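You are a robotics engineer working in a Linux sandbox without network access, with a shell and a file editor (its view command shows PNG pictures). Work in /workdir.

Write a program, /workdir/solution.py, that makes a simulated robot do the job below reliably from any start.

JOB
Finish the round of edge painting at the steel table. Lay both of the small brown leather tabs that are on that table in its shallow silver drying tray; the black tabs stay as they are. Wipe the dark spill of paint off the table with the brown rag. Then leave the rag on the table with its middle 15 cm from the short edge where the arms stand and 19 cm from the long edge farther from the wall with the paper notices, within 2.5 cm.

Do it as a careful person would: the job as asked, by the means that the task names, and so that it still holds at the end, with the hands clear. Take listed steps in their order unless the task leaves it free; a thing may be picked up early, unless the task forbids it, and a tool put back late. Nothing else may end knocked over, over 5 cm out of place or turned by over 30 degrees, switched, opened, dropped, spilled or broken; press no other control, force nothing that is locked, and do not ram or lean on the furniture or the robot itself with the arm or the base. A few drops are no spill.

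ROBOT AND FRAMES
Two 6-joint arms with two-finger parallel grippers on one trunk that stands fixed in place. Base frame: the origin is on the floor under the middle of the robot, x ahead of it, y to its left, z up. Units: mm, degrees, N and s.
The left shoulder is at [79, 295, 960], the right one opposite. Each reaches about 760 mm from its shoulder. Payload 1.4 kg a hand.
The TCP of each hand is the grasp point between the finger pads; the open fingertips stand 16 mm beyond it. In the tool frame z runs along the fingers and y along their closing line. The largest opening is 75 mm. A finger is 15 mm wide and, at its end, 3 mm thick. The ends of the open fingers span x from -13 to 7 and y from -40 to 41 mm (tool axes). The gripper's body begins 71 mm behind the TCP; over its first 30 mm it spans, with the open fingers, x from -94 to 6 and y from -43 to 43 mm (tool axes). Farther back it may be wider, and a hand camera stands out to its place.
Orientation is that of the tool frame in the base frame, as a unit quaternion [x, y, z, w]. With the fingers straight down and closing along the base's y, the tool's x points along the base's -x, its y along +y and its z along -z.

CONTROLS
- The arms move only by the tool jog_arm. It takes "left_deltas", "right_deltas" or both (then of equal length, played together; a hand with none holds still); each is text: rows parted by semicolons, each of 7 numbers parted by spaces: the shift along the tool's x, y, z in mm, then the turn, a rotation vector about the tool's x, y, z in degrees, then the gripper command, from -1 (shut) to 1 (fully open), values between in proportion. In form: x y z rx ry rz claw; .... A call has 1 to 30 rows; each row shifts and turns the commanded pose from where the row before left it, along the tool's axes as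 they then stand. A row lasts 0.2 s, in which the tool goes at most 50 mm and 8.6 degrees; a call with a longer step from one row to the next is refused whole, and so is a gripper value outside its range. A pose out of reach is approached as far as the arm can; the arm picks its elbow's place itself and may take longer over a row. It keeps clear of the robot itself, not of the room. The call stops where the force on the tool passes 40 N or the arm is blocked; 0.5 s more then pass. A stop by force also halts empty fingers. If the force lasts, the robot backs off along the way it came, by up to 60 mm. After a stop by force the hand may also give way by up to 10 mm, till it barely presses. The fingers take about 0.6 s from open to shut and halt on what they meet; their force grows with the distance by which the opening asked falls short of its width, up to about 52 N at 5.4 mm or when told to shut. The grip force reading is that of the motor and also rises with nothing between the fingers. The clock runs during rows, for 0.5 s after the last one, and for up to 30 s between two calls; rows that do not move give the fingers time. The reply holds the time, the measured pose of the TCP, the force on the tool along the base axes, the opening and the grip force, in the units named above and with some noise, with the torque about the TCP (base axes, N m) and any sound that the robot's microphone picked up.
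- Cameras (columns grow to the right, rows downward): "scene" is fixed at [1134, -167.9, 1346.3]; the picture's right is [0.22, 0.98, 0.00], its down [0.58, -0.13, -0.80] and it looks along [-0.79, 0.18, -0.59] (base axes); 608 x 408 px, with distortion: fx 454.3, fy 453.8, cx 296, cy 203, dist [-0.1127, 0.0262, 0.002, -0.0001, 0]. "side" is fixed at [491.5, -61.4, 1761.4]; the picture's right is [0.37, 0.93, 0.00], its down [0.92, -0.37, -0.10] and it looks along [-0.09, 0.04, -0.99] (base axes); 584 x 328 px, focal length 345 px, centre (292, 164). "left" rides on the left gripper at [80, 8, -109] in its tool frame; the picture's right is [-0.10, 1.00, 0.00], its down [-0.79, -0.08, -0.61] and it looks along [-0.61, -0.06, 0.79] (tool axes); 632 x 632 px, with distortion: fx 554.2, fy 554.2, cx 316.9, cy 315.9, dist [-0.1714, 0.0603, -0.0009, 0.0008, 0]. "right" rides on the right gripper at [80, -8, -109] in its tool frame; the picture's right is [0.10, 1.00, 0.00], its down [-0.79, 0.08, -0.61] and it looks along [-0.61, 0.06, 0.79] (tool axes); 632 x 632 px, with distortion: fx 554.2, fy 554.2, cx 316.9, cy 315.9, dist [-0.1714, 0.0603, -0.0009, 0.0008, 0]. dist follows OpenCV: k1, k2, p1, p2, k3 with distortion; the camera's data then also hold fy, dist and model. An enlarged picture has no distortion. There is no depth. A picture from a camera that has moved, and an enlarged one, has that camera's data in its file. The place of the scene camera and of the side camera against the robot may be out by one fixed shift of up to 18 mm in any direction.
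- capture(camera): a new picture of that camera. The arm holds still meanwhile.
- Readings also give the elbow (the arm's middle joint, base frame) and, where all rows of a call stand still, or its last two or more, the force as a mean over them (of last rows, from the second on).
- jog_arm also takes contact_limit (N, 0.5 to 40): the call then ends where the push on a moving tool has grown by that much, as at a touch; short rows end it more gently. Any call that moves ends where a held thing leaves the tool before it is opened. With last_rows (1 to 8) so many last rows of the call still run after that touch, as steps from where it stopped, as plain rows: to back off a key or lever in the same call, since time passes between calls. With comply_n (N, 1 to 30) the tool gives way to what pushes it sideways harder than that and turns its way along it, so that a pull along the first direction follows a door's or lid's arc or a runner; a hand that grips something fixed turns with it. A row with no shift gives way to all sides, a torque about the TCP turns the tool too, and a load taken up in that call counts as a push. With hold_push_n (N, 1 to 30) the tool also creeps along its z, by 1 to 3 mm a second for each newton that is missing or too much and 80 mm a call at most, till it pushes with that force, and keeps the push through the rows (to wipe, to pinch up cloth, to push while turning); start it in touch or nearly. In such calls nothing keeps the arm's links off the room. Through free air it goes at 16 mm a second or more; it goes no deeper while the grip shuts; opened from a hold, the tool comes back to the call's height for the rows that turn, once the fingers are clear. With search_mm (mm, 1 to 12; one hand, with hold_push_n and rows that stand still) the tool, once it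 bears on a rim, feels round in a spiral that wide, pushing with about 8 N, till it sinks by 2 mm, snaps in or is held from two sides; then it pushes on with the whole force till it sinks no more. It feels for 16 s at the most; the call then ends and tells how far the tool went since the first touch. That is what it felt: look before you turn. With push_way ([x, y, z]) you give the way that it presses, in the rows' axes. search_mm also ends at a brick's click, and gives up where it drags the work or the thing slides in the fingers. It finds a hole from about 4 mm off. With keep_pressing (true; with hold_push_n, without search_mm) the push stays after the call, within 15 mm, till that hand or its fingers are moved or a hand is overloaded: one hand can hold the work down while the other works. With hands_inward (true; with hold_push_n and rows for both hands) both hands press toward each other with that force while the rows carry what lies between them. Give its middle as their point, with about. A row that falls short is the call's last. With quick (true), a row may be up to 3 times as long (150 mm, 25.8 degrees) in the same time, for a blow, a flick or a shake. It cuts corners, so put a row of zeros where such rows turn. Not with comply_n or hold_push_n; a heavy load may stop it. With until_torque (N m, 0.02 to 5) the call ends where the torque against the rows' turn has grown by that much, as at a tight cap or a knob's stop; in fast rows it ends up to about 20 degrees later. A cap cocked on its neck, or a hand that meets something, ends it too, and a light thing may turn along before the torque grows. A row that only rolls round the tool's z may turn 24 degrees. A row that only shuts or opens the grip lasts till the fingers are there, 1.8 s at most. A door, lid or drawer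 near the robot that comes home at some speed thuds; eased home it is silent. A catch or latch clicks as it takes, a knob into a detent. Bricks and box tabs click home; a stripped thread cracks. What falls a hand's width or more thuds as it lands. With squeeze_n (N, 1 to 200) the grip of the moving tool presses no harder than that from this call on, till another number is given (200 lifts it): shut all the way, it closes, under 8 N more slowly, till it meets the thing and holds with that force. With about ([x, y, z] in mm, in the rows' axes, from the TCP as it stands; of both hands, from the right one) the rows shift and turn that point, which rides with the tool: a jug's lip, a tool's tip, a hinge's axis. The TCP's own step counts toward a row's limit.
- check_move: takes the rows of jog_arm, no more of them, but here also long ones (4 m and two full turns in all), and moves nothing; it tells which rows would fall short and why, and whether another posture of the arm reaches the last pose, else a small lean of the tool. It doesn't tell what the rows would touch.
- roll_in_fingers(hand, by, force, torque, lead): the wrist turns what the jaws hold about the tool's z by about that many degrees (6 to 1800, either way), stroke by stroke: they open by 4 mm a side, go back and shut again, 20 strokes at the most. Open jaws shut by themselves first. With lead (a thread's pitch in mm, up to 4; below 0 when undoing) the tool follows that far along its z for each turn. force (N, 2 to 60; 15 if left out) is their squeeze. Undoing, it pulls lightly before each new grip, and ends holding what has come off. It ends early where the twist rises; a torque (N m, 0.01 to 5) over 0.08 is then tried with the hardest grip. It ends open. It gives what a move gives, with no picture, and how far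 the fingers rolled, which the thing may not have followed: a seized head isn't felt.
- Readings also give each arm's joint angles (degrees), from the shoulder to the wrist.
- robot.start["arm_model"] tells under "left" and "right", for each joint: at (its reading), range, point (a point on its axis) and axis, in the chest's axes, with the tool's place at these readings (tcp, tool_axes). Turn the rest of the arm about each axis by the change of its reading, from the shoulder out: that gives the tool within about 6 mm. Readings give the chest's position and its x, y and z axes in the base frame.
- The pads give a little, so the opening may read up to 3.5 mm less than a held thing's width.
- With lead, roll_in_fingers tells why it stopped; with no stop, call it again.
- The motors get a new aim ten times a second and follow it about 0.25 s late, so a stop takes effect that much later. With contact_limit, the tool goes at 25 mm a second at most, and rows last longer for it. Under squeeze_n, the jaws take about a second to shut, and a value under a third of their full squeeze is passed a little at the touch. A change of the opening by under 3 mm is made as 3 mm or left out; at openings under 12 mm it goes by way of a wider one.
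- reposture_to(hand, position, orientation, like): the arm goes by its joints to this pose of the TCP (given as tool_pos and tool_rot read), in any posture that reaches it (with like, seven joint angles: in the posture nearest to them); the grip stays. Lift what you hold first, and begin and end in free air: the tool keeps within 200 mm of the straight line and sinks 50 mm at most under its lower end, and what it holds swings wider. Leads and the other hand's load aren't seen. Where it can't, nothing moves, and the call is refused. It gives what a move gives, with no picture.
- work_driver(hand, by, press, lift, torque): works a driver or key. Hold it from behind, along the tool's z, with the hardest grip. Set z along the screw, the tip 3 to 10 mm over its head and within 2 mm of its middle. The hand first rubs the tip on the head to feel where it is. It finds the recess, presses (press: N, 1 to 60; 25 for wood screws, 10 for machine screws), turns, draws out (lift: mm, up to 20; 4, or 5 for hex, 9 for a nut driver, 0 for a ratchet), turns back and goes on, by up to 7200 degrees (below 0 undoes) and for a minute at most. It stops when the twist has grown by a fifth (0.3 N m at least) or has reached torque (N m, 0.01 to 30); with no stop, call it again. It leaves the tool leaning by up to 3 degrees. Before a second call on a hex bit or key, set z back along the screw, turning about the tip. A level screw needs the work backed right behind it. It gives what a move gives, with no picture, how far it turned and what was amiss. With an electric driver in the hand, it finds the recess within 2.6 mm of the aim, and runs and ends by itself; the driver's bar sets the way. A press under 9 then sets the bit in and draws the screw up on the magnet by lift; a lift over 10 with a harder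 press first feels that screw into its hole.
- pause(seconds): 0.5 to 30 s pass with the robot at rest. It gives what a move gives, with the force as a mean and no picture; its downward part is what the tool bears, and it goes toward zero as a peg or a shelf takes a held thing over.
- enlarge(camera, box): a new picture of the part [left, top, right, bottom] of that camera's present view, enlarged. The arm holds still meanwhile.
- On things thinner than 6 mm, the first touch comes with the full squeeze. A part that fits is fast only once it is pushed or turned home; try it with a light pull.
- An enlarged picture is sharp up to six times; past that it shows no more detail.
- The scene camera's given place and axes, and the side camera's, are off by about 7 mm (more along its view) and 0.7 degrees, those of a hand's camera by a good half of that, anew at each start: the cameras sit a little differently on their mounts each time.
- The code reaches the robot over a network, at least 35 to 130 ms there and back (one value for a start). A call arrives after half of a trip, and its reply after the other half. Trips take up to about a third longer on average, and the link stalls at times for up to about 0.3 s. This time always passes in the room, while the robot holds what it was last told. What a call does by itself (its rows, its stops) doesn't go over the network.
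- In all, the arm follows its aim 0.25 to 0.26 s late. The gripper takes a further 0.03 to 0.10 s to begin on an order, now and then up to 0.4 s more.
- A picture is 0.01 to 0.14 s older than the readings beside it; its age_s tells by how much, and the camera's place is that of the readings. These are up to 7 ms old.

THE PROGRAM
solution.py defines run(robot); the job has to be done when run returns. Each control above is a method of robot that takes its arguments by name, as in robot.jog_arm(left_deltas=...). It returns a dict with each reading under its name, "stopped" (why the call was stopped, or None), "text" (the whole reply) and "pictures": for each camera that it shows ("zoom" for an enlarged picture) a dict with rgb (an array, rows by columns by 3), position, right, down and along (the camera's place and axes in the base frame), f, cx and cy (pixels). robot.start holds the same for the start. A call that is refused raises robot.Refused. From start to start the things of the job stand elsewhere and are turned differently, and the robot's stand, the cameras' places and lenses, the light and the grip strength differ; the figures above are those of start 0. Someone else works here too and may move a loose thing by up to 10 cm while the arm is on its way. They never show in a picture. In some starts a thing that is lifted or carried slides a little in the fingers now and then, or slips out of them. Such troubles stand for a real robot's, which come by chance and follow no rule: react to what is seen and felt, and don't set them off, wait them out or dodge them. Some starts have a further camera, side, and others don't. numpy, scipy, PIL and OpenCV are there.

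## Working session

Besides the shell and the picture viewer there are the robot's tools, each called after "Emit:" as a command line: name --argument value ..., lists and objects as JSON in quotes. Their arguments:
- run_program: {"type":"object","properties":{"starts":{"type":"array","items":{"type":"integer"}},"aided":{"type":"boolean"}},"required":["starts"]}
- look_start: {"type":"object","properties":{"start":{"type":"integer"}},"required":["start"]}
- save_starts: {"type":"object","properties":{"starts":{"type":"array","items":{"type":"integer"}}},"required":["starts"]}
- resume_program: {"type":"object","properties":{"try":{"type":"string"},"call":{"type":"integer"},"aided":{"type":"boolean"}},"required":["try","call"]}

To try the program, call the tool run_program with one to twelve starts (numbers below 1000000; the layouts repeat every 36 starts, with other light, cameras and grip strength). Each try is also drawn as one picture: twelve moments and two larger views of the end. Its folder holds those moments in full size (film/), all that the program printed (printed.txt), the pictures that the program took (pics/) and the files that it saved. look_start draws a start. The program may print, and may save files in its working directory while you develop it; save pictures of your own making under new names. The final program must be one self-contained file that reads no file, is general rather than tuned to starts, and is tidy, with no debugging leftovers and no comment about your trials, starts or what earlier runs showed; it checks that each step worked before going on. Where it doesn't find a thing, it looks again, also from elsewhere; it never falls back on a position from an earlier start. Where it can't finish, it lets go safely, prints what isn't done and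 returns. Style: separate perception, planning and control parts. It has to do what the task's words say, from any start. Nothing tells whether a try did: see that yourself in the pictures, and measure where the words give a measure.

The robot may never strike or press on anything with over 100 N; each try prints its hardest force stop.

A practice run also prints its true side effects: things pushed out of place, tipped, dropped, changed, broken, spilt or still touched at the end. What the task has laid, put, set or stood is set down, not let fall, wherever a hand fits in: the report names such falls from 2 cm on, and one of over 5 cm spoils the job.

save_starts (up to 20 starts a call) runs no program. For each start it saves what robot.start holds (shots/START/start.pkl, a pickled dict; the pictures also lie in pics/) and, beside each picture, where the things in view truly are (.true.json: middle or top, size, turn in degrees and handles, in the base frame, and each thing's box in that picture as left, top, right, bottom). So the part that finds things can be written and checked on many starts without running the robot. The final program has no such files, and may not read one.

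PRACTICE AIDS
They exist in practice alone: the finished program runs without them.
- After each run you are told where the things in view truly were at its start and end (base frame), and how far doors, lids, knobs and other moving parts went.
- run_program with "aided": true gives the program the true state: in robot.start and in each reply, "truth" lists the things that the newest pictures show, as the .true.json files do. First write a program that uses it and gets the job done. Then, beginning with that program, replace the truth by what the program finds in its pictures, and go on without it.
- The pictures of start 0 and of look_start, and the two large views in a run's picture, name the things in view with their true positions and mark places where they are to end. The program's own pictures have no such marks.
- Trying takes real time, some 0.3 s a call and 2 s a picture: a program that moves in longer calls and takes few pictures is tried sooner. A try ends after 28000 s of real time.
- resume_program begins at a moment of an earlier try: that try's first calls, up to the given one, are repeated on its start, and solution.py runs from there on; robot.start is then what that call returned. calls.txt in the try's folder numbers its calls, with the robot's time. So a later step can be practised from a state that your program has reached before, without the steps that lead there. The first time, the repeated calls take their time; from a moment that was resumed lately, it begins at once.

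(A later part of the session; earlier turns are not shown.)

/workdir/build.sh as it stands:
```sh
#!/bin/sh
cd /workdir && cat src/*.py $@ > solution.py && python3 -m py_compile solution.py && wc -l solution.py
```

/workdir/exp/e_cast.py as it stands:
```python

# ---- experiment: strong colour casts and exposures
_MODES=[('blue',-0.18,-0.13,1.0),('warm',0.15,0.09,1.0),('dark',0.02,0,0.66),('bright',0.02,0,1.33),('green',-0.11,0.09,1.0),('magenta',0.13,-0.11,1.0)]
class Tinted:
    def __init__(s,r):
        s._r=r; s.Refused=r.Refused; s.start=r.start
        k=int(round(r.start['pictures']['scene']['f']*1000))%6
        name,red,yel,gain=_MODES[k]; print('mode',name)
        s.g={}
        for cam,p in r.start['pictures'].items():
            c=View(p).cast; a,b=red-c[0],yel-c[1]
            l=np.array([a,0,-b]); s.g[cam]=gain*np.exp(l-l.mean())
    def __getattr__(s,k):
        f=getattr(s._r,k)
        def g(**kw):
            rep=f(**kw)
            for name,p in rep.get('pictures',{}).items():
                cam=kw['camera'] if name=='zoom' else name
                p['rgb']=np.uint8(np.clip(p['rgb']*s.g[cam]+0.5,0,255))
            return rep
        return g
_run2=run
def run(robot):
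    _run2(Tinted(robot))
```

Emit:
run_program --starts '[30000,30007,30014,30021,30028,30035,30042,30049,30056,30063,30070,30077]'

```text
start 30000: the program ran to its end; ended at 382 s after 467 calls; force stops 0; side effects: none; picture: runs/084_start30000/film.png
truly, at the start (base frame, mm): leather tab middle [442.0, -135.0, 751.0], turned -90.0 degrees; drying tray middle [650.0, -295.0, 758.0], turned 0.0 degrees; leather tab middle [466.0, -58.0, 751.0], turned 145.0 degrees; wiping rag middle [486.0, 93.0, 760.0], its own corners [[407.0, 137.0, 759.0], [412.0, 41.0, 762.0], [560.0, 20.0, 757.0], [552.0, 113.0, 760.0]], 39% lying open; steel table top [980.0, 30.0, 750.0], turned -90.0 degrees; leather tab middle [374.0, -43.0, 751.0], turned -88.0 degrees; leather tab middle [396.0, -36.0, 751.0], turned -66.0 degrees; pink box roller middle [408.0, -274.0, 794.0], turned to 0.0 degrees (shut 0.0, open 360.0); leather tab middle [420.0, -47.0, 751.0], turned -68.0 degrees; edge paint box middle [410.0, -244.0, 788.0], turned -95.0 degrees; leather tab middle [489.0, -23.0, 751.0], turned -40.0 degrees; leather tab middle [497.0, -36.0, 753.0], turned -79.0 degrees; pink paint box flap middle [414.0, -202.0, 807.0], turned to -0.0 degrees (shut 0.0, open 115.0); round bamboo stand middle [424.0, -249.0, 759.0], turned -90.0 degrees; leather tab middle [520.0, -25.0, 752.0], turned 75.0 degrees; leather tab middle [390.0, -118.0, 751.0], turned -58.0 degrees
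truly, at the end (base frame, mm): leather tab middle [668.0, -288.0, 753.0], turned -90.0 degrees; drying tray middle [651.0, -295.0, 758.0], turned 0.0 degrees; leather tab middle [607.0, -293.0, 753.0], turned 179.0 degrees; wiping rag middle [496.0, 224.0, 760.0], its own corners [[427.0, 277.0, 759.0], [418.0, 178.0, 762.0], [562.0, 147.0, 765.0], [564.0, 238.0, 759.0]], 40% lying open; steel table top [980.0, 30.0, 750.0], turned -90.0 degrees; pink box roller middle [408.0, -274.0, 794.0], turned to 0.0 degrees (shut 0.0, open 360.0); edge paint box middle [410.0, -244.0, 788.0], turned -95.0 degrees; pink paint box flap middle [414.0, -202.0, 807.0], turned to -0.0 degrees (shut 0.0, open 115.0); round bamboo stand middle [424.0, -249.0, 759.0], turned -90.0 degrees; leather tab middle [390.0, -118.0, 751.0], turned -58.0 degrees; leather tab middle [494.0, -187.0, 755.0], turned -35.0 degrees; leather tab middle [475.0, -168.0, 755.0], turned -63.0 degrees; leather tab middle [510.0, -194.0, 761.0], turned 11.0 degrees; leather tab middle [489.0, -173.0, 752.0], turned 10.0 degrees; leather tab middle [520.0, -203.0, 753.0], turned 18.0 degrees; leather tab middle [523.0, -196.0, 759.0], turned -12.0 degrees
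truly, parts that move: pink box roller turns from 0 (shut) to 360 (open) degrees: 0 at the start, 0 to 0 on the way, 0 at the end; pink paint box flap turns from 0 (shut) to 115 (open) degrees: -0 at the start, -0 to -0 on the way, -0 at the end
mode blue
Done.
t 381.8 calls 467

start 30007: the program ran to its end; ended at 347 s after 399 calls; force stops 0; side effects: none; picture: runs/084_start30007/film.png
truly, at the start (base frame, mm): leather tab middle [442.0, -85.0, 751.0], turned -90.0 degrees; drying tray middle [650.0, -245.0, 758.0], turned 0.0 degrees; leather tab middle [472.0, -15.0, 751.0], turned -90.0 degrees; wiping rag middle [486.0, 143.0, 760.0], its own corners [[407.0, 187.0, 759.0], [412.0, 91.0, 762.0], [560.0, 70.0, 757.0], [552.0, 163.0, 760.0]], 39% lying open; steel table top [980.0, 80.0, 750.0], turned -90.0 degrees; pink paint box flap middle [414.0, -152.0, 807.0], turned to -0.0 degrees (shut 0.0, open 115.0); edge paint box middle [410.0, -194.0, 788.0], turned -95.0 degrees; pink box roller middle [408.0, -224.0, 794.0], turned to 0.0 degrees (shut 0.0, open 360.0); leather tab middle [390.0, -68.0, 751.0], turned -58.0 degrees; leather tab middle [397.0, 14.0, 751.0], turned -66.0 degrees; leather tab middle [374.0, 7.0, 751.0], turned -88.0 degrees; round bamboo stand middle [424.0, -199.0, 759.0], turned -90.0 degrees; leather tab middle [420.0, 3.0, 751.0], turned -68.0 degrees; leather tab middle [469.0, -96.0, 754.0], turned -45.0 degrees; leather tab middle [475.0, -118.0, 755.0], turned -63.0 degrees; leather tab middle [489.0, 27.0, 751.0], turned -40.0 degrees
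truly, at the end (base frame, mm): leather tab middle [611.0, -248.0, 753.0], turned -86.0 degrees; drying tray middle [648.0, -245.0, 758.0], turned 0.0 degrees; leather tab middle [689.0, -244.0, 753.0], turned -174.0 degrees; wiping rag middle [496.0, 272.0, 760.0], its own corners [[428.0, 325.0, 759.0], [417.0, 225.0, 761.0], [560.0, 195.0, 764.0], [565.0, 287.0, 759.0]], 40% lying open; steel table top [980.0, 80.0, 750.0], turned -90.0 degrees; pink box roller middle [408.0, -224.0, 794.0], turned to 0.0 degrees (shut 0.0, open 360.0); edge paint box middle [410.0, -194.0, 788.0], turned -95.0 degrees; round bamboo stand middle [424.0, -199.0, 759.0], turned -90.0 degrees; pink paint box flap middle [414.0, -152.0, 807.0], turned to -0.0 degrees (shut 0.0, open 115.0); leather tab middle [494.0, -137.0, 755.0], turned -35.0 degrees; leather tab middle [475.0, -118.0, 755.0], turned -63.0 degrees; leather tab middle [510.0, -144.0, 761.0], turned 11.0 degrees; leather tab middle [390.0, -68.0, 751.0], turned -58.0 degrees; leather tab middle [520.0, -153.0, 753.0], turned 18.0 degrees; leather tab middle [489.0, -123.0, 752.0], turned 10.0 degrees; leather tab middle [534.0, -164.0, 753.0], turned -30.0 degrees
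truly, parts that move: pink paint box flap turns from 0 (shut) to 115 (open) degrees: -0 at the start, -0 to -0 on the way, -0 at the end; pink box roller turns from 0 (shut) to 360 (open) degrees: 0 at the start, 0 to 0 on the way, 0 at the end
mode blue
Done.
t 347.3 calls 399

start 30014: the program ran to its end; ended at 428 s after 470 calls; force stops 0; side effects: none; picture: runs/084_start30014/film.png
truly, at the start (base frame, mm): leather tab middle [392.0, -85.0, 751.0], turned -90.0 degrees; drying tray middle [600.0, -245.0, 758.0], turned 0.0 degrees; leather tab middle [422.0, -15.0, 751.0], turned -90.0 degrees; wiping rag middle [436.0, 143.0, 760.0], its own corners [[357.0, 187.0, 759.0], [362.0, 91.0, 762.0], [510.0, 70.0, 757.0], [502.0, 163.0, 760.0]], 39% lying open; steel table top [930.0, 80.0, 750.0], turned -90.0 degrees; pink paint box flap middle [364.0, -152.0, 807.0], turned to -0.0 degrees (shut 0.0, open 115.0); edge paint box middle [360.0, -194.0, 788.0], turned -95.0 degrees; leather tab middle [340.0, -68.0, 751.0], turned -58.0 degrees; pink box roller middle [358.0, -224.0, 794.0], turned to 0.0 degrees (shut 0.0, open 360.0); leather tab middle [324.0, 7.0, 751.0], turned -88.0 degrees; leather tab middle [347.0, 14.0, 751.0], turned -66.0 degrees; round bamboo stand middle [374.0, -199.0, 759.0], turned -90.0 degrees; leather tab middle [370.0, 3.0, 751.0], turned -68.0 degrees; leather tab middle [419.0, -96.0, 754.0], turned -45.0 degrees; leather tab middle [423.0, -82.0, 753.0], turned -13.0 degrees; leather tab middle [425.0, -118.0, 755.0], turned -63.0 degrees
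truly, at the end (base frame, mm): leather tab middle [620.0, -251.0, 753.0], turned -82.0 degrees; drying tray middle [600.0, -245.0, 758.0], turned 0.0 degrees; leather tab middle [560.0, -249.0, 753.0], turned 9.0 degrees; wiping rag middle [448.0, 271.0, 760.0], its own corners [[374.0, 320.0, 759.0], [373.0, 219.0, 759.0], [518.0, 199.0, 764.0], [515.0, 291.0, 759.0]], 40% lying open; steel table top [930.0, 80.0, 750.0], turned -90.0 degrees; pink box roller middle [358.0, -224.0, 794.0], turned to 0.0 degrees (shut 0.0, open 360.0); edge paint box middle [360.0, -194.0, 788.0], turned -95.0 degrees; round bamboo stand middle [374.0, -199.0, 759.0], turned -90.0 degrees; pink paint box flap middle [364.0, -152.0, 807.0], turned to -0.0 degrees (shut 0.0, open 115.0); leather tab middle [444.0, -137.0, 755.0], turned -35.0 degrees; leather tab middle [460.0, -144.0, 761.0], turned 11.0 degrees; leather tab middle [470.0, -153.0, 753.0], turned 18.0 degrees; leather tab middle [484.0, -164.0, 753.0], turned -30.0 degrees; leather tab middle [425.0, -118.0, 755.0], turned -63.0 degrees; leather tab middle [473.0, -146.0, 759.0], turned -12.0 degrees; leather tab middle [439.0, -123.0, 752.0], turned 10.0 degrees
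truly, parts that move: pink paint box flap turns from 0 (shut) to 115 (open) degrees: -0 at the start, -0 to -0 on the way, -0 at the end; pink box roller turns from 0 (shut) to 360 (open) degrees: 0 at the start, 0 to 0 on the way, 0 at the end
mode blue
Tabs: the fingers missed the tab.
Done.
t 427.6 calls 470

start 30021: the program ran to its end; ended at 359 s after 398 calls; force stops 0; side effects: none; picture: runs/084_start30021/film.png
truly, at the start (base frame, mm): leather tab middle [392.0, -85.0, 751.0], turned -90.0 degrees; drying tray middle [600.0, -245.0, 758.0], turned 0.0 degrees; leather tab middle [422.0, -15.0, 751.0], turned -90.0 degrees; wiping rag middle [436.0, 143.0, 760.0], its own corners [[357.0, 187.0, 759.0], [362.0, 91.0, 762.0], [510.0, 70.0, 757.0], [502.0, 163.0, 760.0]], 39% lying open; steel table top [930.0, 80.0, 750.0], turned -90.0 degrees; pink paint box flap middle [364.0, -152.0, 807.0], turned to -0.0 degrees (shut 0.0, open 115.0); leather tab middle [340.0, -68.0, 751.0], turned -58.0 degrees; edge paint box middle [360.0, -194.0, 788.0], turned -95.0 degrees; leather tab middle [324.0, 7.0, 751.0], turned -88.0 degrees; leather tab middle [419.0, -96.0, 754.0], turned -45.0 degrees; pink box roller middle [358.0, -224.0, 794.0], turned to 0.0 degrees (shut 0.0, open 360.0); leather tab middle [432.0, -76.0, 759.0], turned 2.0 degrees; leather tab middle [370.0, 3.0, 751.0], turned -68.0 degrees; leather tab middle [423.0, -82.0, 753.0], turned -13.0 degrees; leather tab middle [429.0, -78.0, 755.0], turned -7.0 degrees; leather tab middle [347.0, 14.0, 751.0], turned -66.0 degrees
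truly, at the end (base frame, mm): leather tab middle [622.0, -242.0, 753.0], turned -86.0 degrees; drying tray middle [600.0, -245.0, 758.0], turned 0.0 degrees; leather tab middle [561.0, -250.0, 753.0], turned -178.0 degrees; wiping rag middle [449.0, 274.0, 760.0], its own corners [[375.0, 320.0, 760.0], [375.0, 221.0, 762.0], [522.0, 204.0, 757.0], [515.0, 296.0, 759.0]], 40% lying open; steel table top [930.0, 80.0, 750.0], turned -90.0 degrees; pink box roller middle [358.0, -224.0, 794.0], turned to 0.0 degrees (shut 0.0, open 360.0); edge paint box middle [360.0, -194.0, 788.0], turned -95.0 degrees; round bamboo stand middle [374.0, -199.0, 759.0], turned -90.0 degrees; pink paint box flap middle [364.0, -152.0, 807.0], turned to -0.0 degrees (shut 0.0, open 115.0); leather tab middle [444.0, -137.0, 755.0], turned -35.0 degrees; leather tab middle [460.0, -144.0, 761.0], turned 11.0 degrees; leather tab middle [470.0, -153.0, 753.0], turned 18.0 degrees; leather tab middle [484.0, -164.0, 753.0], turned -30.0 degrees; leather tab middle [425.0, -118.0, 755.0], turned -63.0 degrees; leather tab middle [473.0, -146.0, 759.0], turned -12.0 degrees; leather tab middle [439.0, -123.0, 752.0], turned 10.0 degrees
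truly, parts that move: pink paint box flap turns from 0 (shut) to 115 (open) degrees: -0 at the start, -0 to -0 on the way, -0 at the end; pink box roller turns from 0 (shut) to 360 (open) degrees: 0 at the start, 0 to 0 on the way, 0 at the end
mode blue
Done.
t 358.7 calls 398

start 30028: the program ran to its end; ended at 358 s after 361 calls; force stops 0; side effects: none; picture: runs/084_start30028/film.png
truly, at the start (base frame, mm): leather tab middle [318.0, -26.0, 751.0], turned -73.0 degrees; drying tray middle [550.0, -195.0, 758.0], turned 0.0 degrees; leather tab middle [372.0, 35.0, 751.0], turned -90.0 degrees; wiping rag middle [386.0, 193.0, 760.0], its own corners [[307.0, 237.0, 759.0], [312.0, 141.0, 762.0], [460.0, 120.0, 757.0], [452.0, 213.0, 760.0]], 39% lying open; steel table top [880.0, 130.0, 750.0], turned -90.0 degrees; pink paint box flap middle [314.0, -102.0, 807.0], turned to -0.0 degrees (shut 0.0, open 115.0); leather tab middle [290.0, -18.0, 751.0], turned -58.0 degrees; edge paint box middle [310.0, -144.0, 788.0], turned -95.0 degrees; pink box roller middle [308.0, -174.0, 794.0], turned to 0.0 degrees (shut 0.0, open 360.0); leather tab middle [369.0, -46.0, 754.0], turned -45.0 degrees; leather tab middle [382.0, -26.0, 759.0], turned 2.0 degrees; leather tab middle [274.0, 57.0, 751.0], turned -88.0 degrees; leather tab middle [373.0, -32.0, 753.0], turned -13.0 degrees; leather tab middle [379.0, -28.0, 755.0], turned -7.0 degrees; leather tab middle [375.0, -68.0, 755.0], turned -63.0 degrees; leather tab middle [320.0, 53.0, 751.0], turned -68.0 degrees
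truly, at the end (base frame, mm): leather tab middle [581.0, -200.0, 753.0], turned -83.0 degrees; drying tray middle [550.0, -195.0, 758.0], turned 0.0 degrees; leather tab middle [515.0, -202.0, 753.0], turned -170.0 degrees; wiping rag middle [396.0, 326.0, 760.0], its own corners [[319.0, 368.0, 759.0], [325.0, 267.0, 759.0], [472.0, 260.0, 762.0], [461.0, 352.0, 759.0]], 40% lying open; steel table top [880.0, 130.0, 750.0], turned -90.0 degrees; pink box roller middle [308.0, -174.0, 794.0], turned to 0.0 degrees (shut 0.0, open 360.0); edge paint box middle [310.0, -144.0, 788.0], turned -95.0 degrees; round bamboo stand middle [324.0, -149.0, 759.0], turned -90.0 degrees; pink paint box flap middle [314.0, -102.0, 807.0], turned to -0.0 degrees (shut 0.0, open 115.0); leather tab middle [434.0, -114.0, 753.0], turned -30.0 degrees; leather tab middle [410.0, -94.0, 761.0], turned 11.0 degrees; leather tab middle [420.0, -103.0, 753.0], turned 18.0 degrees; leather tab middle [394.0, -86.0, 755.0], turned -35.0 degrees; leather tab middle [423.0, -96.0, 759.0], turned -12.0 degrees; leather tab middle [448.0, 124.0, 751.0], turned -40.0 degrees; leather tab middle [297.0, 64.0, 751.0], turned -66.0 degrees
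truly, parts that move: pink paint box flap turns from 0 (shut) to 115 (open) degrees: -0 at the start, -0 to -0 on the way, -0 at the end; pink box roller turns from 0 (shut) to 360 (open) degrees: 0 at the start, 0 to 0 on the way, 0 at the end
mode green
Done.
t 357.6 calls 361

start 30035: the program ran to its end; ended at 349 s after 436 calls; force stops 0; side effects: none; picture: runs/084_start30035/film.png
truly, at the start (base frame, mm): leather tab middle [428.0, -84.0, 751.0], turned -94.0 degrees; drying tray middle [650.0, -245.0, 758.0], turned 0.0 degrees; leather tab middle [472.0, -15.0, 751.0], turned -90.0 degrees; wiping rag middle [486.0, 143.0, 760.0], its own corners [[407.0, 187.0, 759.0], [412.0, 91.0, 762.0], [560.0, 70.0, 757.0], [552.0, 163.0, 760.0]], 39% lying open; steel table top [980.0, 80.0, 750.0], turned -90.0 degrees; pink paint box flap middle [414.0, -152.0, 807.0], turned to -0.0 degrees (shut 0.0, open 115.0); leather tab middle [390.0, -68.0, 751.0], turned -58.0 degrees; leather tab middle [374.0, 7.0, 751.0], turned -88.0 degrees; edge paint box middle [410.0, -194.0, 788.0], turned -95.0 degrees; leather tab middle [397.0, 14.0, 751.0], turned -66.0 degrees; pink box roller middle [408.0, -224.0, 794.0], turned to 0.0 degrees (shut 0.0, open 360.0); leather tab middle [420.0, 3.0, 751.0], turned -68.0 degrees; leather tab middle [469.0, -96.0, 754.0], turned -45.0 degrees; leather tab middle [473.0, -82.0, 753.0], turned -13.0 degrees; leather tab middle [482.0, -76.0, 759.0], turned 2.0 degrees; round bamboo stand middle [424.0, -199.0, 759.0], turned -90.0 degrees
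truly, at the end (base frame, mm): leather tab middle [648.0, -244.0, 753.0], turned -175.0 degrees; drying tray middle [650.0, -245.0, 758.0], turned 0.0 degrees; leather tab middle [602.0, -244.0, 753.0], turned -175.0 degrees; wiping rag middle [497.0, 282.0, 760.0], its own corners [[421.0, 328.0, 759.0], [425.0, 226.0, 758.0], [573.0, 213.0, 760.0], [564.0, 306.0, 759.0]], 41% lying open; steel table top [980.0, 80.0, 750.0], turned -90.0 degrees; pink box roller middle [408.0, -224.0, 794.0], turned to 0.0 degrees (shut 0.0, open 360.0); edge paint box middle [410.0, -194.0, 788.0], turned -95.0 degrees; round bamboo stand middle [424.0, -199.0, 759.0], turned -90.0 degrees; pink paint box flap middle [414.0, -152.0, 807.0], turned to -0.0 degrees (shut 0.0, open 115.0); leather tab middle [494.0, -136.0, 755.0], turned -35.0 degrees; leather tab middle [510.0, -144.0, 761.0], turned 11.0 degrees; leather tab middle [475.0, -118.0, 755.0], turned -63.0 degrees; leather tab middle [520.0, -153.0, 753.0], turned 18.0 degrees; leather tab middle [390.0, -68.0, 751.0], turned -58.0 degrees; leather tab middle [489.0, -123.0, 752.0], turned 10.0 degrees; leather tab middle [534.0, -164.0, 753.0], turned -30.0 degrees
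truly, parts that move: pink paint box flap turns from 0 (shut) to 115 (open) degrees: -0 at the start, -0 to -0 on the way, -0 at the end; pink box roller turns from 0 (shut) to 360 (open) degrees: 0 at the start, 0 to 0 on the way, 0 at the end
mode dark
Done.
t 349.5 calls 436

start 30042: the program ran to its end; ended at 330 s after 370 calls; force stops 0; side effects: none; picture: runs/084_start30042/film.png
truly, at the start (base frame, mm): leather tab middle [323.0, -75.0, 751.0], turned -168.0 degrees; drying tray middle [550.0, -245.0, 758.0], turned 0.0 degrees; leather tab middle [372.0, -15.0, 751.0], turned -90.0 degrees; wiping rag middle [386.0, 143.0, 760.0], its own corners [[307.0, 187.0, 759.0], [312.0, 91.0, 762.0], [460.0, 70.0, 757.0], [452.0, 163.0, 760.0]], 39% lying open; steel table top [880.0, 80.0, 750.0], turned -90.0 degrees; pink paint box flap middle [314.0, -152.0, 807.0], turned to -0.0 degrees (shut 0.0, open 115.0); edge paint box middle [310.0, -194.0, 788.0], turned -95.0 degrees; pink box roller middle [308.0, -224.0, 794.0], turned to 0.0 degrees (shut 0.0, open 360.0); leather tab middle [369.0, -96.0, 754.0], turned -45.0 degrees; leather tab middle [290.0, -68.0, 751.0], turned -58.0 degrees; leather tab middle [375.0, -118.0, 755.0], turned -63.0 degrees; leather tab middle [382.0, -76.0, 759.0], turned 2.0 degrees; leather tab middle [393.0, -99.0, 759.0], turned -43.0 degrees; leather tab middle [379.0, -78.0, 755.0], turned -7.0 degrees; leather tab middle [373.0, -82.0, 753.0], turned -13.0 degrees; leather tab middle [391.0, -95.0, 756.0], turned 31.0 degrees
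truly, at the end (base frame, mm): leather tab middle [574.0, -239.0, 753.0], turned -176.0 degrees; drying tray middle [550.0, -245.0, 758.0], turned 0.0 degrees; leather tab middle [507.0, -243.0, 753.0], turned -175.0 degrees; wiping rag middle [395.0, 278.0, 760.0], its own corners [[324.0, 329.0, 759.0], [318.0, 229.0, 761.0], [463.0, 203.0, 761.0], [462.0, 295.0, 759.0]], 40% lying open; steel table top [880.0, 80.0, 750.0], turned -90.0 degrees; pink box roller middle [308.0, -224.0, 794.0], turned to 0.0 degrees (shut 0.0, open 360.0); edge paint box middle [310.0, -194.0, 788.0], turned -95.0 degrees; round bamboo stand middle [324.0, -199.0, 759.0], turned -90.0 degrees; pink paint box flap middle [314.0, -152.0, 807.0], turned to -0.0 degrees (shut 0.0, open 115.0); leather tab middle [410.0, -144.0, 761.0], turned 11.0 degrees; leather tab middle [434.0, -164.0, 753.0], turned -30.0 degrees; leather tab middle [420.0, -153.0, 753.0], turned 18.0 degrees; leather tab middle [394.0, -136.0, 755.0], turned -35.0 degrees; leather tab middle [423.0, -146.0, 759.0], turned -12.0 degrees; leather tab middle [375.0, -118.0, 755.0], turned -63.0 degrees; leather tab middle [389.0, -123.0, 752.0], turned 10.0 degrees
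truly, parts that move: pink paint box flap turns from 0 (shut) to 115 (open) degrees: -0 at the start, -0 to -0 on the way, -0 at the end; pink box roller turns from 0 (shut) to 360 (open) degrees: 0 at the start, 0 to 0 on the way, 0 at the end
mode dark
Done.
t 330.2 calls 370

start 30049: the program ran to its end; ended at 345 s after 388 calls; force stops 0; side effects: none; picture: runs/084_start30049/film.png
truly, at the start (base frame, mm): leather tab middle [392.0, -135.0, 751.0], turned -90.0 degrees; drying tray middle [600.0, -295.0, 758.0], turned 0.0 degrees; leather tab middle [422.0, -65.0, 751.0], turned -90.0 degrees; wiping rag middle [436.0, 93.0, 760.0], its own corners [[357.0, 137.0, 759.0], [362.0, 41.0, 762.0], [510.0, 20.0, 757.0], [502.0, 113.0, 760.0]], 39% lying open; steel table top [930.0, 30.0, 750.0], turned -90.0 degrees; leather tab middle [346.0, -36.0, 751.0], turned -66.0 degrees; leather tab middle [324.0, -43.0, 751.0], turned -88.0 degrees; leather tab middle [370.0, -47.0, 751.0], turned -68.0 degrees; leather tab middle [439.0, -23.0, 751.0], turned -40.0 degrees; leather tab middle [447.0, -36.0, 753.0], turned -79.0 degrees; pink box roller middle [358.0, -274.0, 794.0], turned to 0.0 degrees (shut 0.0, open 360.0); leather tab middle [470.0, -25.0, 752.0], turned 75.0 degrees; leather tab middle [499.0, 26.0, 751.0], turned -45.0 degrees; leather tab middle [482.0, -20.0, 754.0], turned 33.0 degrees; leather tab middle [465.0, -48.0, 751.0], turned -96.0 degrees; leather tab middle [340.0, -118.0, 751.0], turned -58.0 degrees
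truly, at the end (base frame, mm): leather tab middle [625.0, -287.0, 753.0], turned -89.0 degrees; drying tray middle [600.0, -295.0, 758.0], turned 0.0 degrees; leather tab middle [558.0, -294.0, 753.0], turned -180.0 degrees; wiping rag middle [452.0, 217.0, 760.0], its own corners [[379.0, 265.0, 759.0], [376.0, 165.0, 762.0], [521.0, 143.0, 763.0], [521.0, 235.0, 759.0]], 40% lying open; steel table top [930.0, 30.0, 750.0], turned -90.0 degrees; pink box roller middle [358.0, -274.0, 794.0], turned to 0.0 degrees (shut 0.0, open 360.0); edge paint box middle [360.0, -244.0, 788.0], turned -95.0 degrees; pink paint box flap middle [364.0, -202.0, 807.0], turned to -0.0 degrees (shut 0.0, open 115.0); round bamboo stand middle [374.0, -249.0, 759.0], turned -90.0 degrees; leather tab middle [444.0, -187.0, 755.0], turned -35.0 degrees; leather tab middle [460.0, -194.0, 761.0], turned 11.0 degrees; leather tab middle [425.0, -168.0, 755.0], turned -63.0 degrees; leather tab middle [439.0, -173.0, 752.0], turned 10.0 degrees; leather tab middle [484.0, -214.0, 753.0], turned -30.0 degrees; leather tab middle [473.0, -196.0, 759.0], turned -12.0 degrees; leather tab middle [340.0, -118.0, 751.0], turned -58.0 degrees
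truly, parts that move: pink box roller turns from 0 (shut) to 360 (open) degrees: 0 at the start, 0 to 0 on the way, 0 at the end; pink paint box flap turns from 0 (shut) to 115 (open) degrees: -0 at the start, -0 to -0 on the way, -0 at the end
mode blue
Done.
t 344.7 calls 388

start 30056: the program ran to its end; ended at 357 s after 421 calls; force stops 0; side effects: none; picture: runs/084_start30056/film.png
truly, at the start (base frame, mm): leather tab middle [392.0, -85.0, 751.0], turned -90.0 degrees; drying tray middle [600.0, -245.0, 758.0], turned 0.0 degrees; leather tab middle [422.0, -15.0, 751.0], turned -90.0 degrees; wiping rag middle [436.0, 143.0, 760.0], its own corners [[357.0, 187.0, 759.0], [362.0, 91.0, 762.0], [510.0, 70.0, 757.0], [502.0, 163.0, 760.0]], 39% lying open; steel table top [930.0, 80.0, 750.0], turned -90.0 degrees; leather tab middle [347.0, 14.0, 751.0], turned -66.0 degrees; leather tab middle [324.0, 7.0, 751.0], turned -88.0 degrees; leather tab middle [370.0, 3.0, 751.0], turned -68.0 degrees; pink box roller middle [358.0, -224.0, 794.0], turned to 0.0 degrees (shut 0.0, open 360.0); leather tab middle [439.0, 27.0, 751.0], turned -40.0 degrees; leather tab middle [447.0, 14.0, 753.0], turned -79.0 degrees; leather tab middle [470.0, 25.0, 752.0], turned 75.0 degrees; leather tab middle [499.0, 76.0, 751.0], turned -45.0 degrees; leather tab middle [482.0, 30.0, 754.0], turned 33.0 degrees; edge paint box middle [360.0, -194.0, 788.0], turned -95.0 degrees; leather tab middle [465.0, 2.0, 751.0], turned -96.0 degrees
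truly, at the end (base frame, mm): leather tab middle [610.0, -241.0, 753.0], turned -87.0 degrees; drying tray middle [600.0, -245.0, 758.0], turned 0.0 degrees; leather tab middle [557.0, -244.0, 753.0], turned -175.0 degrees; wiping rag middle [444.0, 275.0, 760.0], its own corners [[367.0, 320.0, 759.0], [374.0, 217.0, 757.0], [521.0, 208.0, 762.0], [509.0, 300.0, 759.0]], 40% lying open; steel table top [930.0, 80.0, 750.0], turned -90.0 degrees; pink box roller middle [358.0, -224.0, 794.0], turned to 0.0 degrees (shut 0.0, open 360.0); edge paint box middle [360.0, -194.0, 788.0], turned -95.0 degrees; round bamboo stand middle [374.0, -199.0, 759.0], turned -90.0 degrees; pink paint box flap middle [364.0, -152.0, 807.0], turned to -0.0 degrees (shut 0.0, open 115.0); leather tab middle [460.0, -144.0, 761.0], turned 11.0 degrees; leather tab middle [444.0, -137.0, 755.0], turned -35.0 degrees; leather tab middle [470.0, -153.0, 753.0], turned 18.0 degrees; leather tab middle [484.0, -164.0, 753.0], turned -30.0 degrees; leather tab middle [425.0, -118.0, 755.0], turned -63.0 degrees; leather tab middle [473.0, -146.0, 759.0], turned -12.0 degrees; leather tab middle [439.0, -123.0, 752.0], turned 10.0 degrees
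truly, parts that move: pink box roller turns from 0 (shut) to 360 (open) degrees: 0 at the start, 0 to 0 on the way, 0 at the end; pink paint box flap turns from 0 (shut) to 115 (open) degrees: -0 at the start, -0 to -0 on the way, -0 at the end
mode blue
Done.
t 357.2 calls 421

start 30063: the program ran to its end; ended at 350 s after 356 calls; force stops 0; side effects: none; picture: runs/084_start30063/film.png
truly, at the start (base frame, mm): leather tab middle [329.0, -135.0, 751.0], turned 94.0 degrees; drying tray middle [550.0, -295.0, 758.0], turned 0.0 degrees; leather tab middle [372.0, -65.0, 751.0], turned -90.0 degrees; wiping rag middle [386.0, 93.0, 760.0], its own corners [[307.0, 137.0, 759.0], [312.0, 41.0, 762.0], [460.0, 20.0, 757.0], [452.0, 113.0, 760.0]], 39% lying open; steel table top [880.0, 30.0, 750.0], turned -90.0 degrees; pink paint box flap middle [314.0, -202.0, 807.0], turned to -0.0 degrees (shut 0.0, open 115.0); edge paint box middle [310.0, -244.0, 788.0], turned -95.0 degrees; pink box roller middle [308.0, -274.0, 794.0], turned to 0.0 degrees (shut 0.0, open 360.0); leather tab middle [290.0, -118.0, 751.0], turned -58.0 degrees; leather tab middle [369.0, -146.0, 754.0], turned -45.0 degrees; leather tab middle [375.0, -168.0, 755.0], turned -63.0 degrees; round bamboo stand middle [324.0, -249.0, 759.0], turned -90.0 degrees; leather tab middle [382.0, -126.0, 759.0], turned 2.0 degrees; leather tab middle [379.0, -128.0, 755.0], turned -7.0 degrees; leather tab middle [393.0, -149.0, 759.0], turned -43.0 degrees; leather tab middle [373.0, -132.0, 753.0], turned -13.0 degrees
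truly, at the end (base frame, mm): leather tab middle [576.0, -292.0, 753.0], turned -1.0 degrees; drying tray middle [550.0, -295.0, 758.0], turned 0.0 degrees; leather tab middle [510.0, -298.0, 753.0], turned 178.0 degrees; wiping rag middle [396.0, 219.0, 760.0], its own corners [[322.0, 267.0, 760.0], [322.0, 166.0, 760.0], [467.0, 147.0, 764.0], [463.0, 239.0, 759.0]], 40% lying open; steel table top [880.0, 30.0, 750.0], turned -90.0 degrees; pink box roller middle [308.0, -274.0, 794.0], turned to 0.0 degrees (shut 0.0, open 360.0); edge paint box middle [310.0, -244.0, 788.0], turned -95.0 degrees; pink paint box flap middle [314.0, -202.0, 807.0], turned to -0.0 degrees (shut 0.0, open 115.0); round bamboo stand middle [324.0, -249.0, 759.0], turned -90.0 degrees; leather tab middle [410.0, -194.0, 761.0], turned 11.0 degrees; leather tab middle [394.0, -186.0, 755.0], turned -35.0 degrees; leather tab middle [420.0, -203.0, 753.0], turned 18.0 degrees; leather tab middle [434.0, -214.0, 753.0], turned -30.0 degrees; leather tab middle [423.0, -196.0, 759.0], turned -12.0 degrees; leather tab middle [375.0, -168.0, 755.0], turned -63.0 degrees; leather tab middle [389.0, -173.0, 752.0], turned 10.0 degrees
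truly, parts that move: pink paint box flap turns from 0 (shut) to 115 (open) degrees: -0 at the start, -0 to -0 on the way, -0 at the end; pink box roller turns from 0 (shut) to 360 (open) degrees: 0 at the start, 0 to 0 on the way, 0 at the end
mode blue
Done.
t 350.1 calls 356

start 30070: the program ran to its end; ended at 357 s after 439 calls; force stops 0; side effects: none; picture: runs/084_start30070/film.png
truly, at the start (base frame, mm): leather tab middle [424.0, -24.0, 751.0], turned 59.0 degrees; drying tray middle [650.0, -195.0, 758.0], turned 0.0 degrees; leather tab middle [457.0, 43.0, 751.0], turned 166.0 degrees; wiping rag middle [486.0, 193.0, 760.0], its own corners [[407.0, 237.0, 759.0], [412.0, 141.0, 762.0], [560.0, 120.0, 757.0], [552.0, 213.0, 760.0]], 39% lying open; steel table top [980.0, 130.0, 750.0], turned -90.0 degrees; leather tab middle [374.0, 57.0, 751.0], turned -88.0 degrees; leather tab middle [397.0, 64.0, 751.0], turned -66.0 degrees; leather tab middle [420.0, 53.0, 751.0], turned -68.0 degrees; leather tab middle [489.0, 77.0, 751.0], turned -40.0 degrees; leather tab middle [497.0, 64.0, 753.0], turned -79.0 degrees; leather tab middle [549.0, 126.0, 751.0], turned -45.0 degrees; leather tab middle [520.0, 75.0, 752.0], turned 75.0 degrees; leather tab middle [532.0, 80.0, 754.0], turned 33.0 degrees; leather tab middle [390.0, -18.0, 751.0], turned -58.0 degrees; leather tab middle [515.0, 52.0, 751.0], turned -96.0 degrees; pink box roller middle [408.0, -174.0, 794.0], turned to 0.0 degrees (shut 0.0, open 360.0)
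truly, at the end (base frame, mm): leather tab middle [620.0, -200.0, 753.0], turned 12.0 degrees; drying tray middle [650.0, -195.0, 758.0], turned 0.0 degrees; leather tab middle [663.0, -199.0, 753.0], turned -168.0 degrees; wiping rag middle [489.0, 331.0, 760.0], its own corners [[409.0, 371.0, 759.0], [422.0, 270.0, 757.0], [571.0, 269.0, 759.0], [554.0, 359.0, 760.0]], 41% lying open; steel table top [980.0, 130.0, 750.0], turned -90.0 degrees; pink box roller middle [408.0, -174.0, 794.0], turned to 0.0 degrees (shut 0.0, open 360.0); edge paint box middle [410.0, -144.0, 788.0], turned -95.0 degrees; round bamboo stand middle [424.0, -149.0, 759.0], turned -90.0 degrees; pink paint box flap middle [414.0, -102.0, 807.0], turned to -0.0 degrees (shut 0.0, open 115.0); leather tab middle [374.0, 57.0, 751.0], turned -88.0 degrees; leather tab middle [397.0, 64.0, 751.0], turned -66.0 degrees
truly, parts that move: pink box roller turns from 0 (shut) to 360 (open) degrees: 0 at the start, 0 to 0 on the way, 0 at the end; pink paint box flap turns from 0 (shut) to 115 (open) degrees: -0 at the start, -0 to -0 on the way, -0 at the end
mode dark
Done.
t 356.6 calls 439

start 30077: the program ran to its end; ended at 322 s after 361 calls; force stops 0; side effects: none; picture: runs/084_start30077/film.png
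truly, at the start (base frame, mm): leather tab middle [342.0, -35.0, 751.0], turned -90.0 degrees; drying tray middle [550.0, -195.0, 758.0], turned 0.0 degrees; leather tab middle [372.0, 35.0, 751.0], turned -90.0 degrees; wiping rag middle [386.0, 193.0, 760.0], its own corners [[307.0, 237.0, 759.0], [312.0, 141.0, 762.0], [460.0, 120.0, 757.0], [452.0, 213.0, 760.0]], 39% lying open; steel table top [880.0, 130.0, 750.0], turned -90.0 degrees; pink paint box flap middle [314.0, -102.0, 807.0], turned to -0.0 degrees (shut 0.0, open 115.0); edge paint box middle [310.0, -144.0, 788.0], turned -95.0 degrees; leather tab middle [290.0, -18.0, 751.0], turned -58.0 degrees; pink box roller middle [308.0, -174.0, 794.0], turned to 0.0 degrees (shut 0.0, open 360.0); leather tab middle [369.0, -46.0, 754.0], turned -45.0 degrees; leather tab middle [274.0, 57.0, 751.0], turned -88.0 degrees; leather tab middle [382.0, -25.0, 759.0], turned 2.0 degrees; leather tab middle [373.0, -32.0, 753.0], turned -13.0 degrees; leather tab middle [379.0, -28.0, 755.0], turned -7.0 degrees; leather tab middle [375.0, -68.0, 755.0], turned -63.0 degrees; leather tab middle [320.0, 53.0, 751.0], turned -68.0 degrees
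truly, at the end (base frame, mm): leather tab middle [582.0, -199.0, 753.0], turned -84.0 degrees; drying tray middle [552.0, -195.0, 758.0], turned 0.0 degrees; leather tab middle [513.0, -189.0, 753.0], turned -165.0 degrees; wiping rag middle [393.0, 323.0, 760.0], its own corners [[321.0, 374.0, 759.0], [318.0, 274.0, 760.0], [462.0, 249.0, 766.0], [461.0, 339.0, 759.0]], 40% lying open; steel table top [880.0, 130.0, 750.0], turned -90.0 degrees; pink box roller middle [308.0, -174.0, 794.0], turned to 0.0 degrees (shut 0.0, open 360.0); edge paint box middle [310.0, -144.0, 788.0], turned -95.0 degrees; round bamboo stand middle [324.0, -148.0, 759.0], turned -90.0 degrees; pink paint box flap middle [314.0, -102.0, 807.0], turned to -0.0 degrees (shut 0.0, open 115.0); leather tab middle [448.0, 124.0, 751.0], turned -41.0 degrees; leather tab middle [296.0, 64.0, 751.0], turned -66.0 degrees; leather tab middle [434.0, -114.0, 753.0], turned -30.0 degrees; leather tab middle [410.0, -94.0, 761.0], turned 11.0 degrees; leather tab middle [274.0, 57.0, 751.0], turned -88.0 degrees; leather tab middle [420.0, -103.0, 753.0], turned 18.0 degrees; leather tab middle [394.0, -86.0, 755.0], turned -35.0 degrees
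truly, parts that move: pink paint box flap turns from 0 (shut) to 115 (open) degrees: -0 at the start, -0 to -0 on the way, -0 at the end; pink box roller turns from 0 (shut) to 360 (open) degrees: 0 at the start, 0 to 0 on the way, 0 at the end
mode blue
Done.
t 322.4 calls 361
```

```bash
cd /workdir && sed -i "s/k=int(round(r.start\['pictures'\]\['scene'\]\['f'\]\*1000))%6/k=(1,3,5)[int(r.start['pictures']['scene']['rgb'].sum())%3]/" exp/e_cast.py && grep -n "k=" exp/e_cast.py && ./build.sh exp/dev.py exp/e_cast.py
```

```text
7:        k=(1,3,5)[int(r.start['pictures']['scene']['rgb'].sum())%3]
1451 solution.py
```

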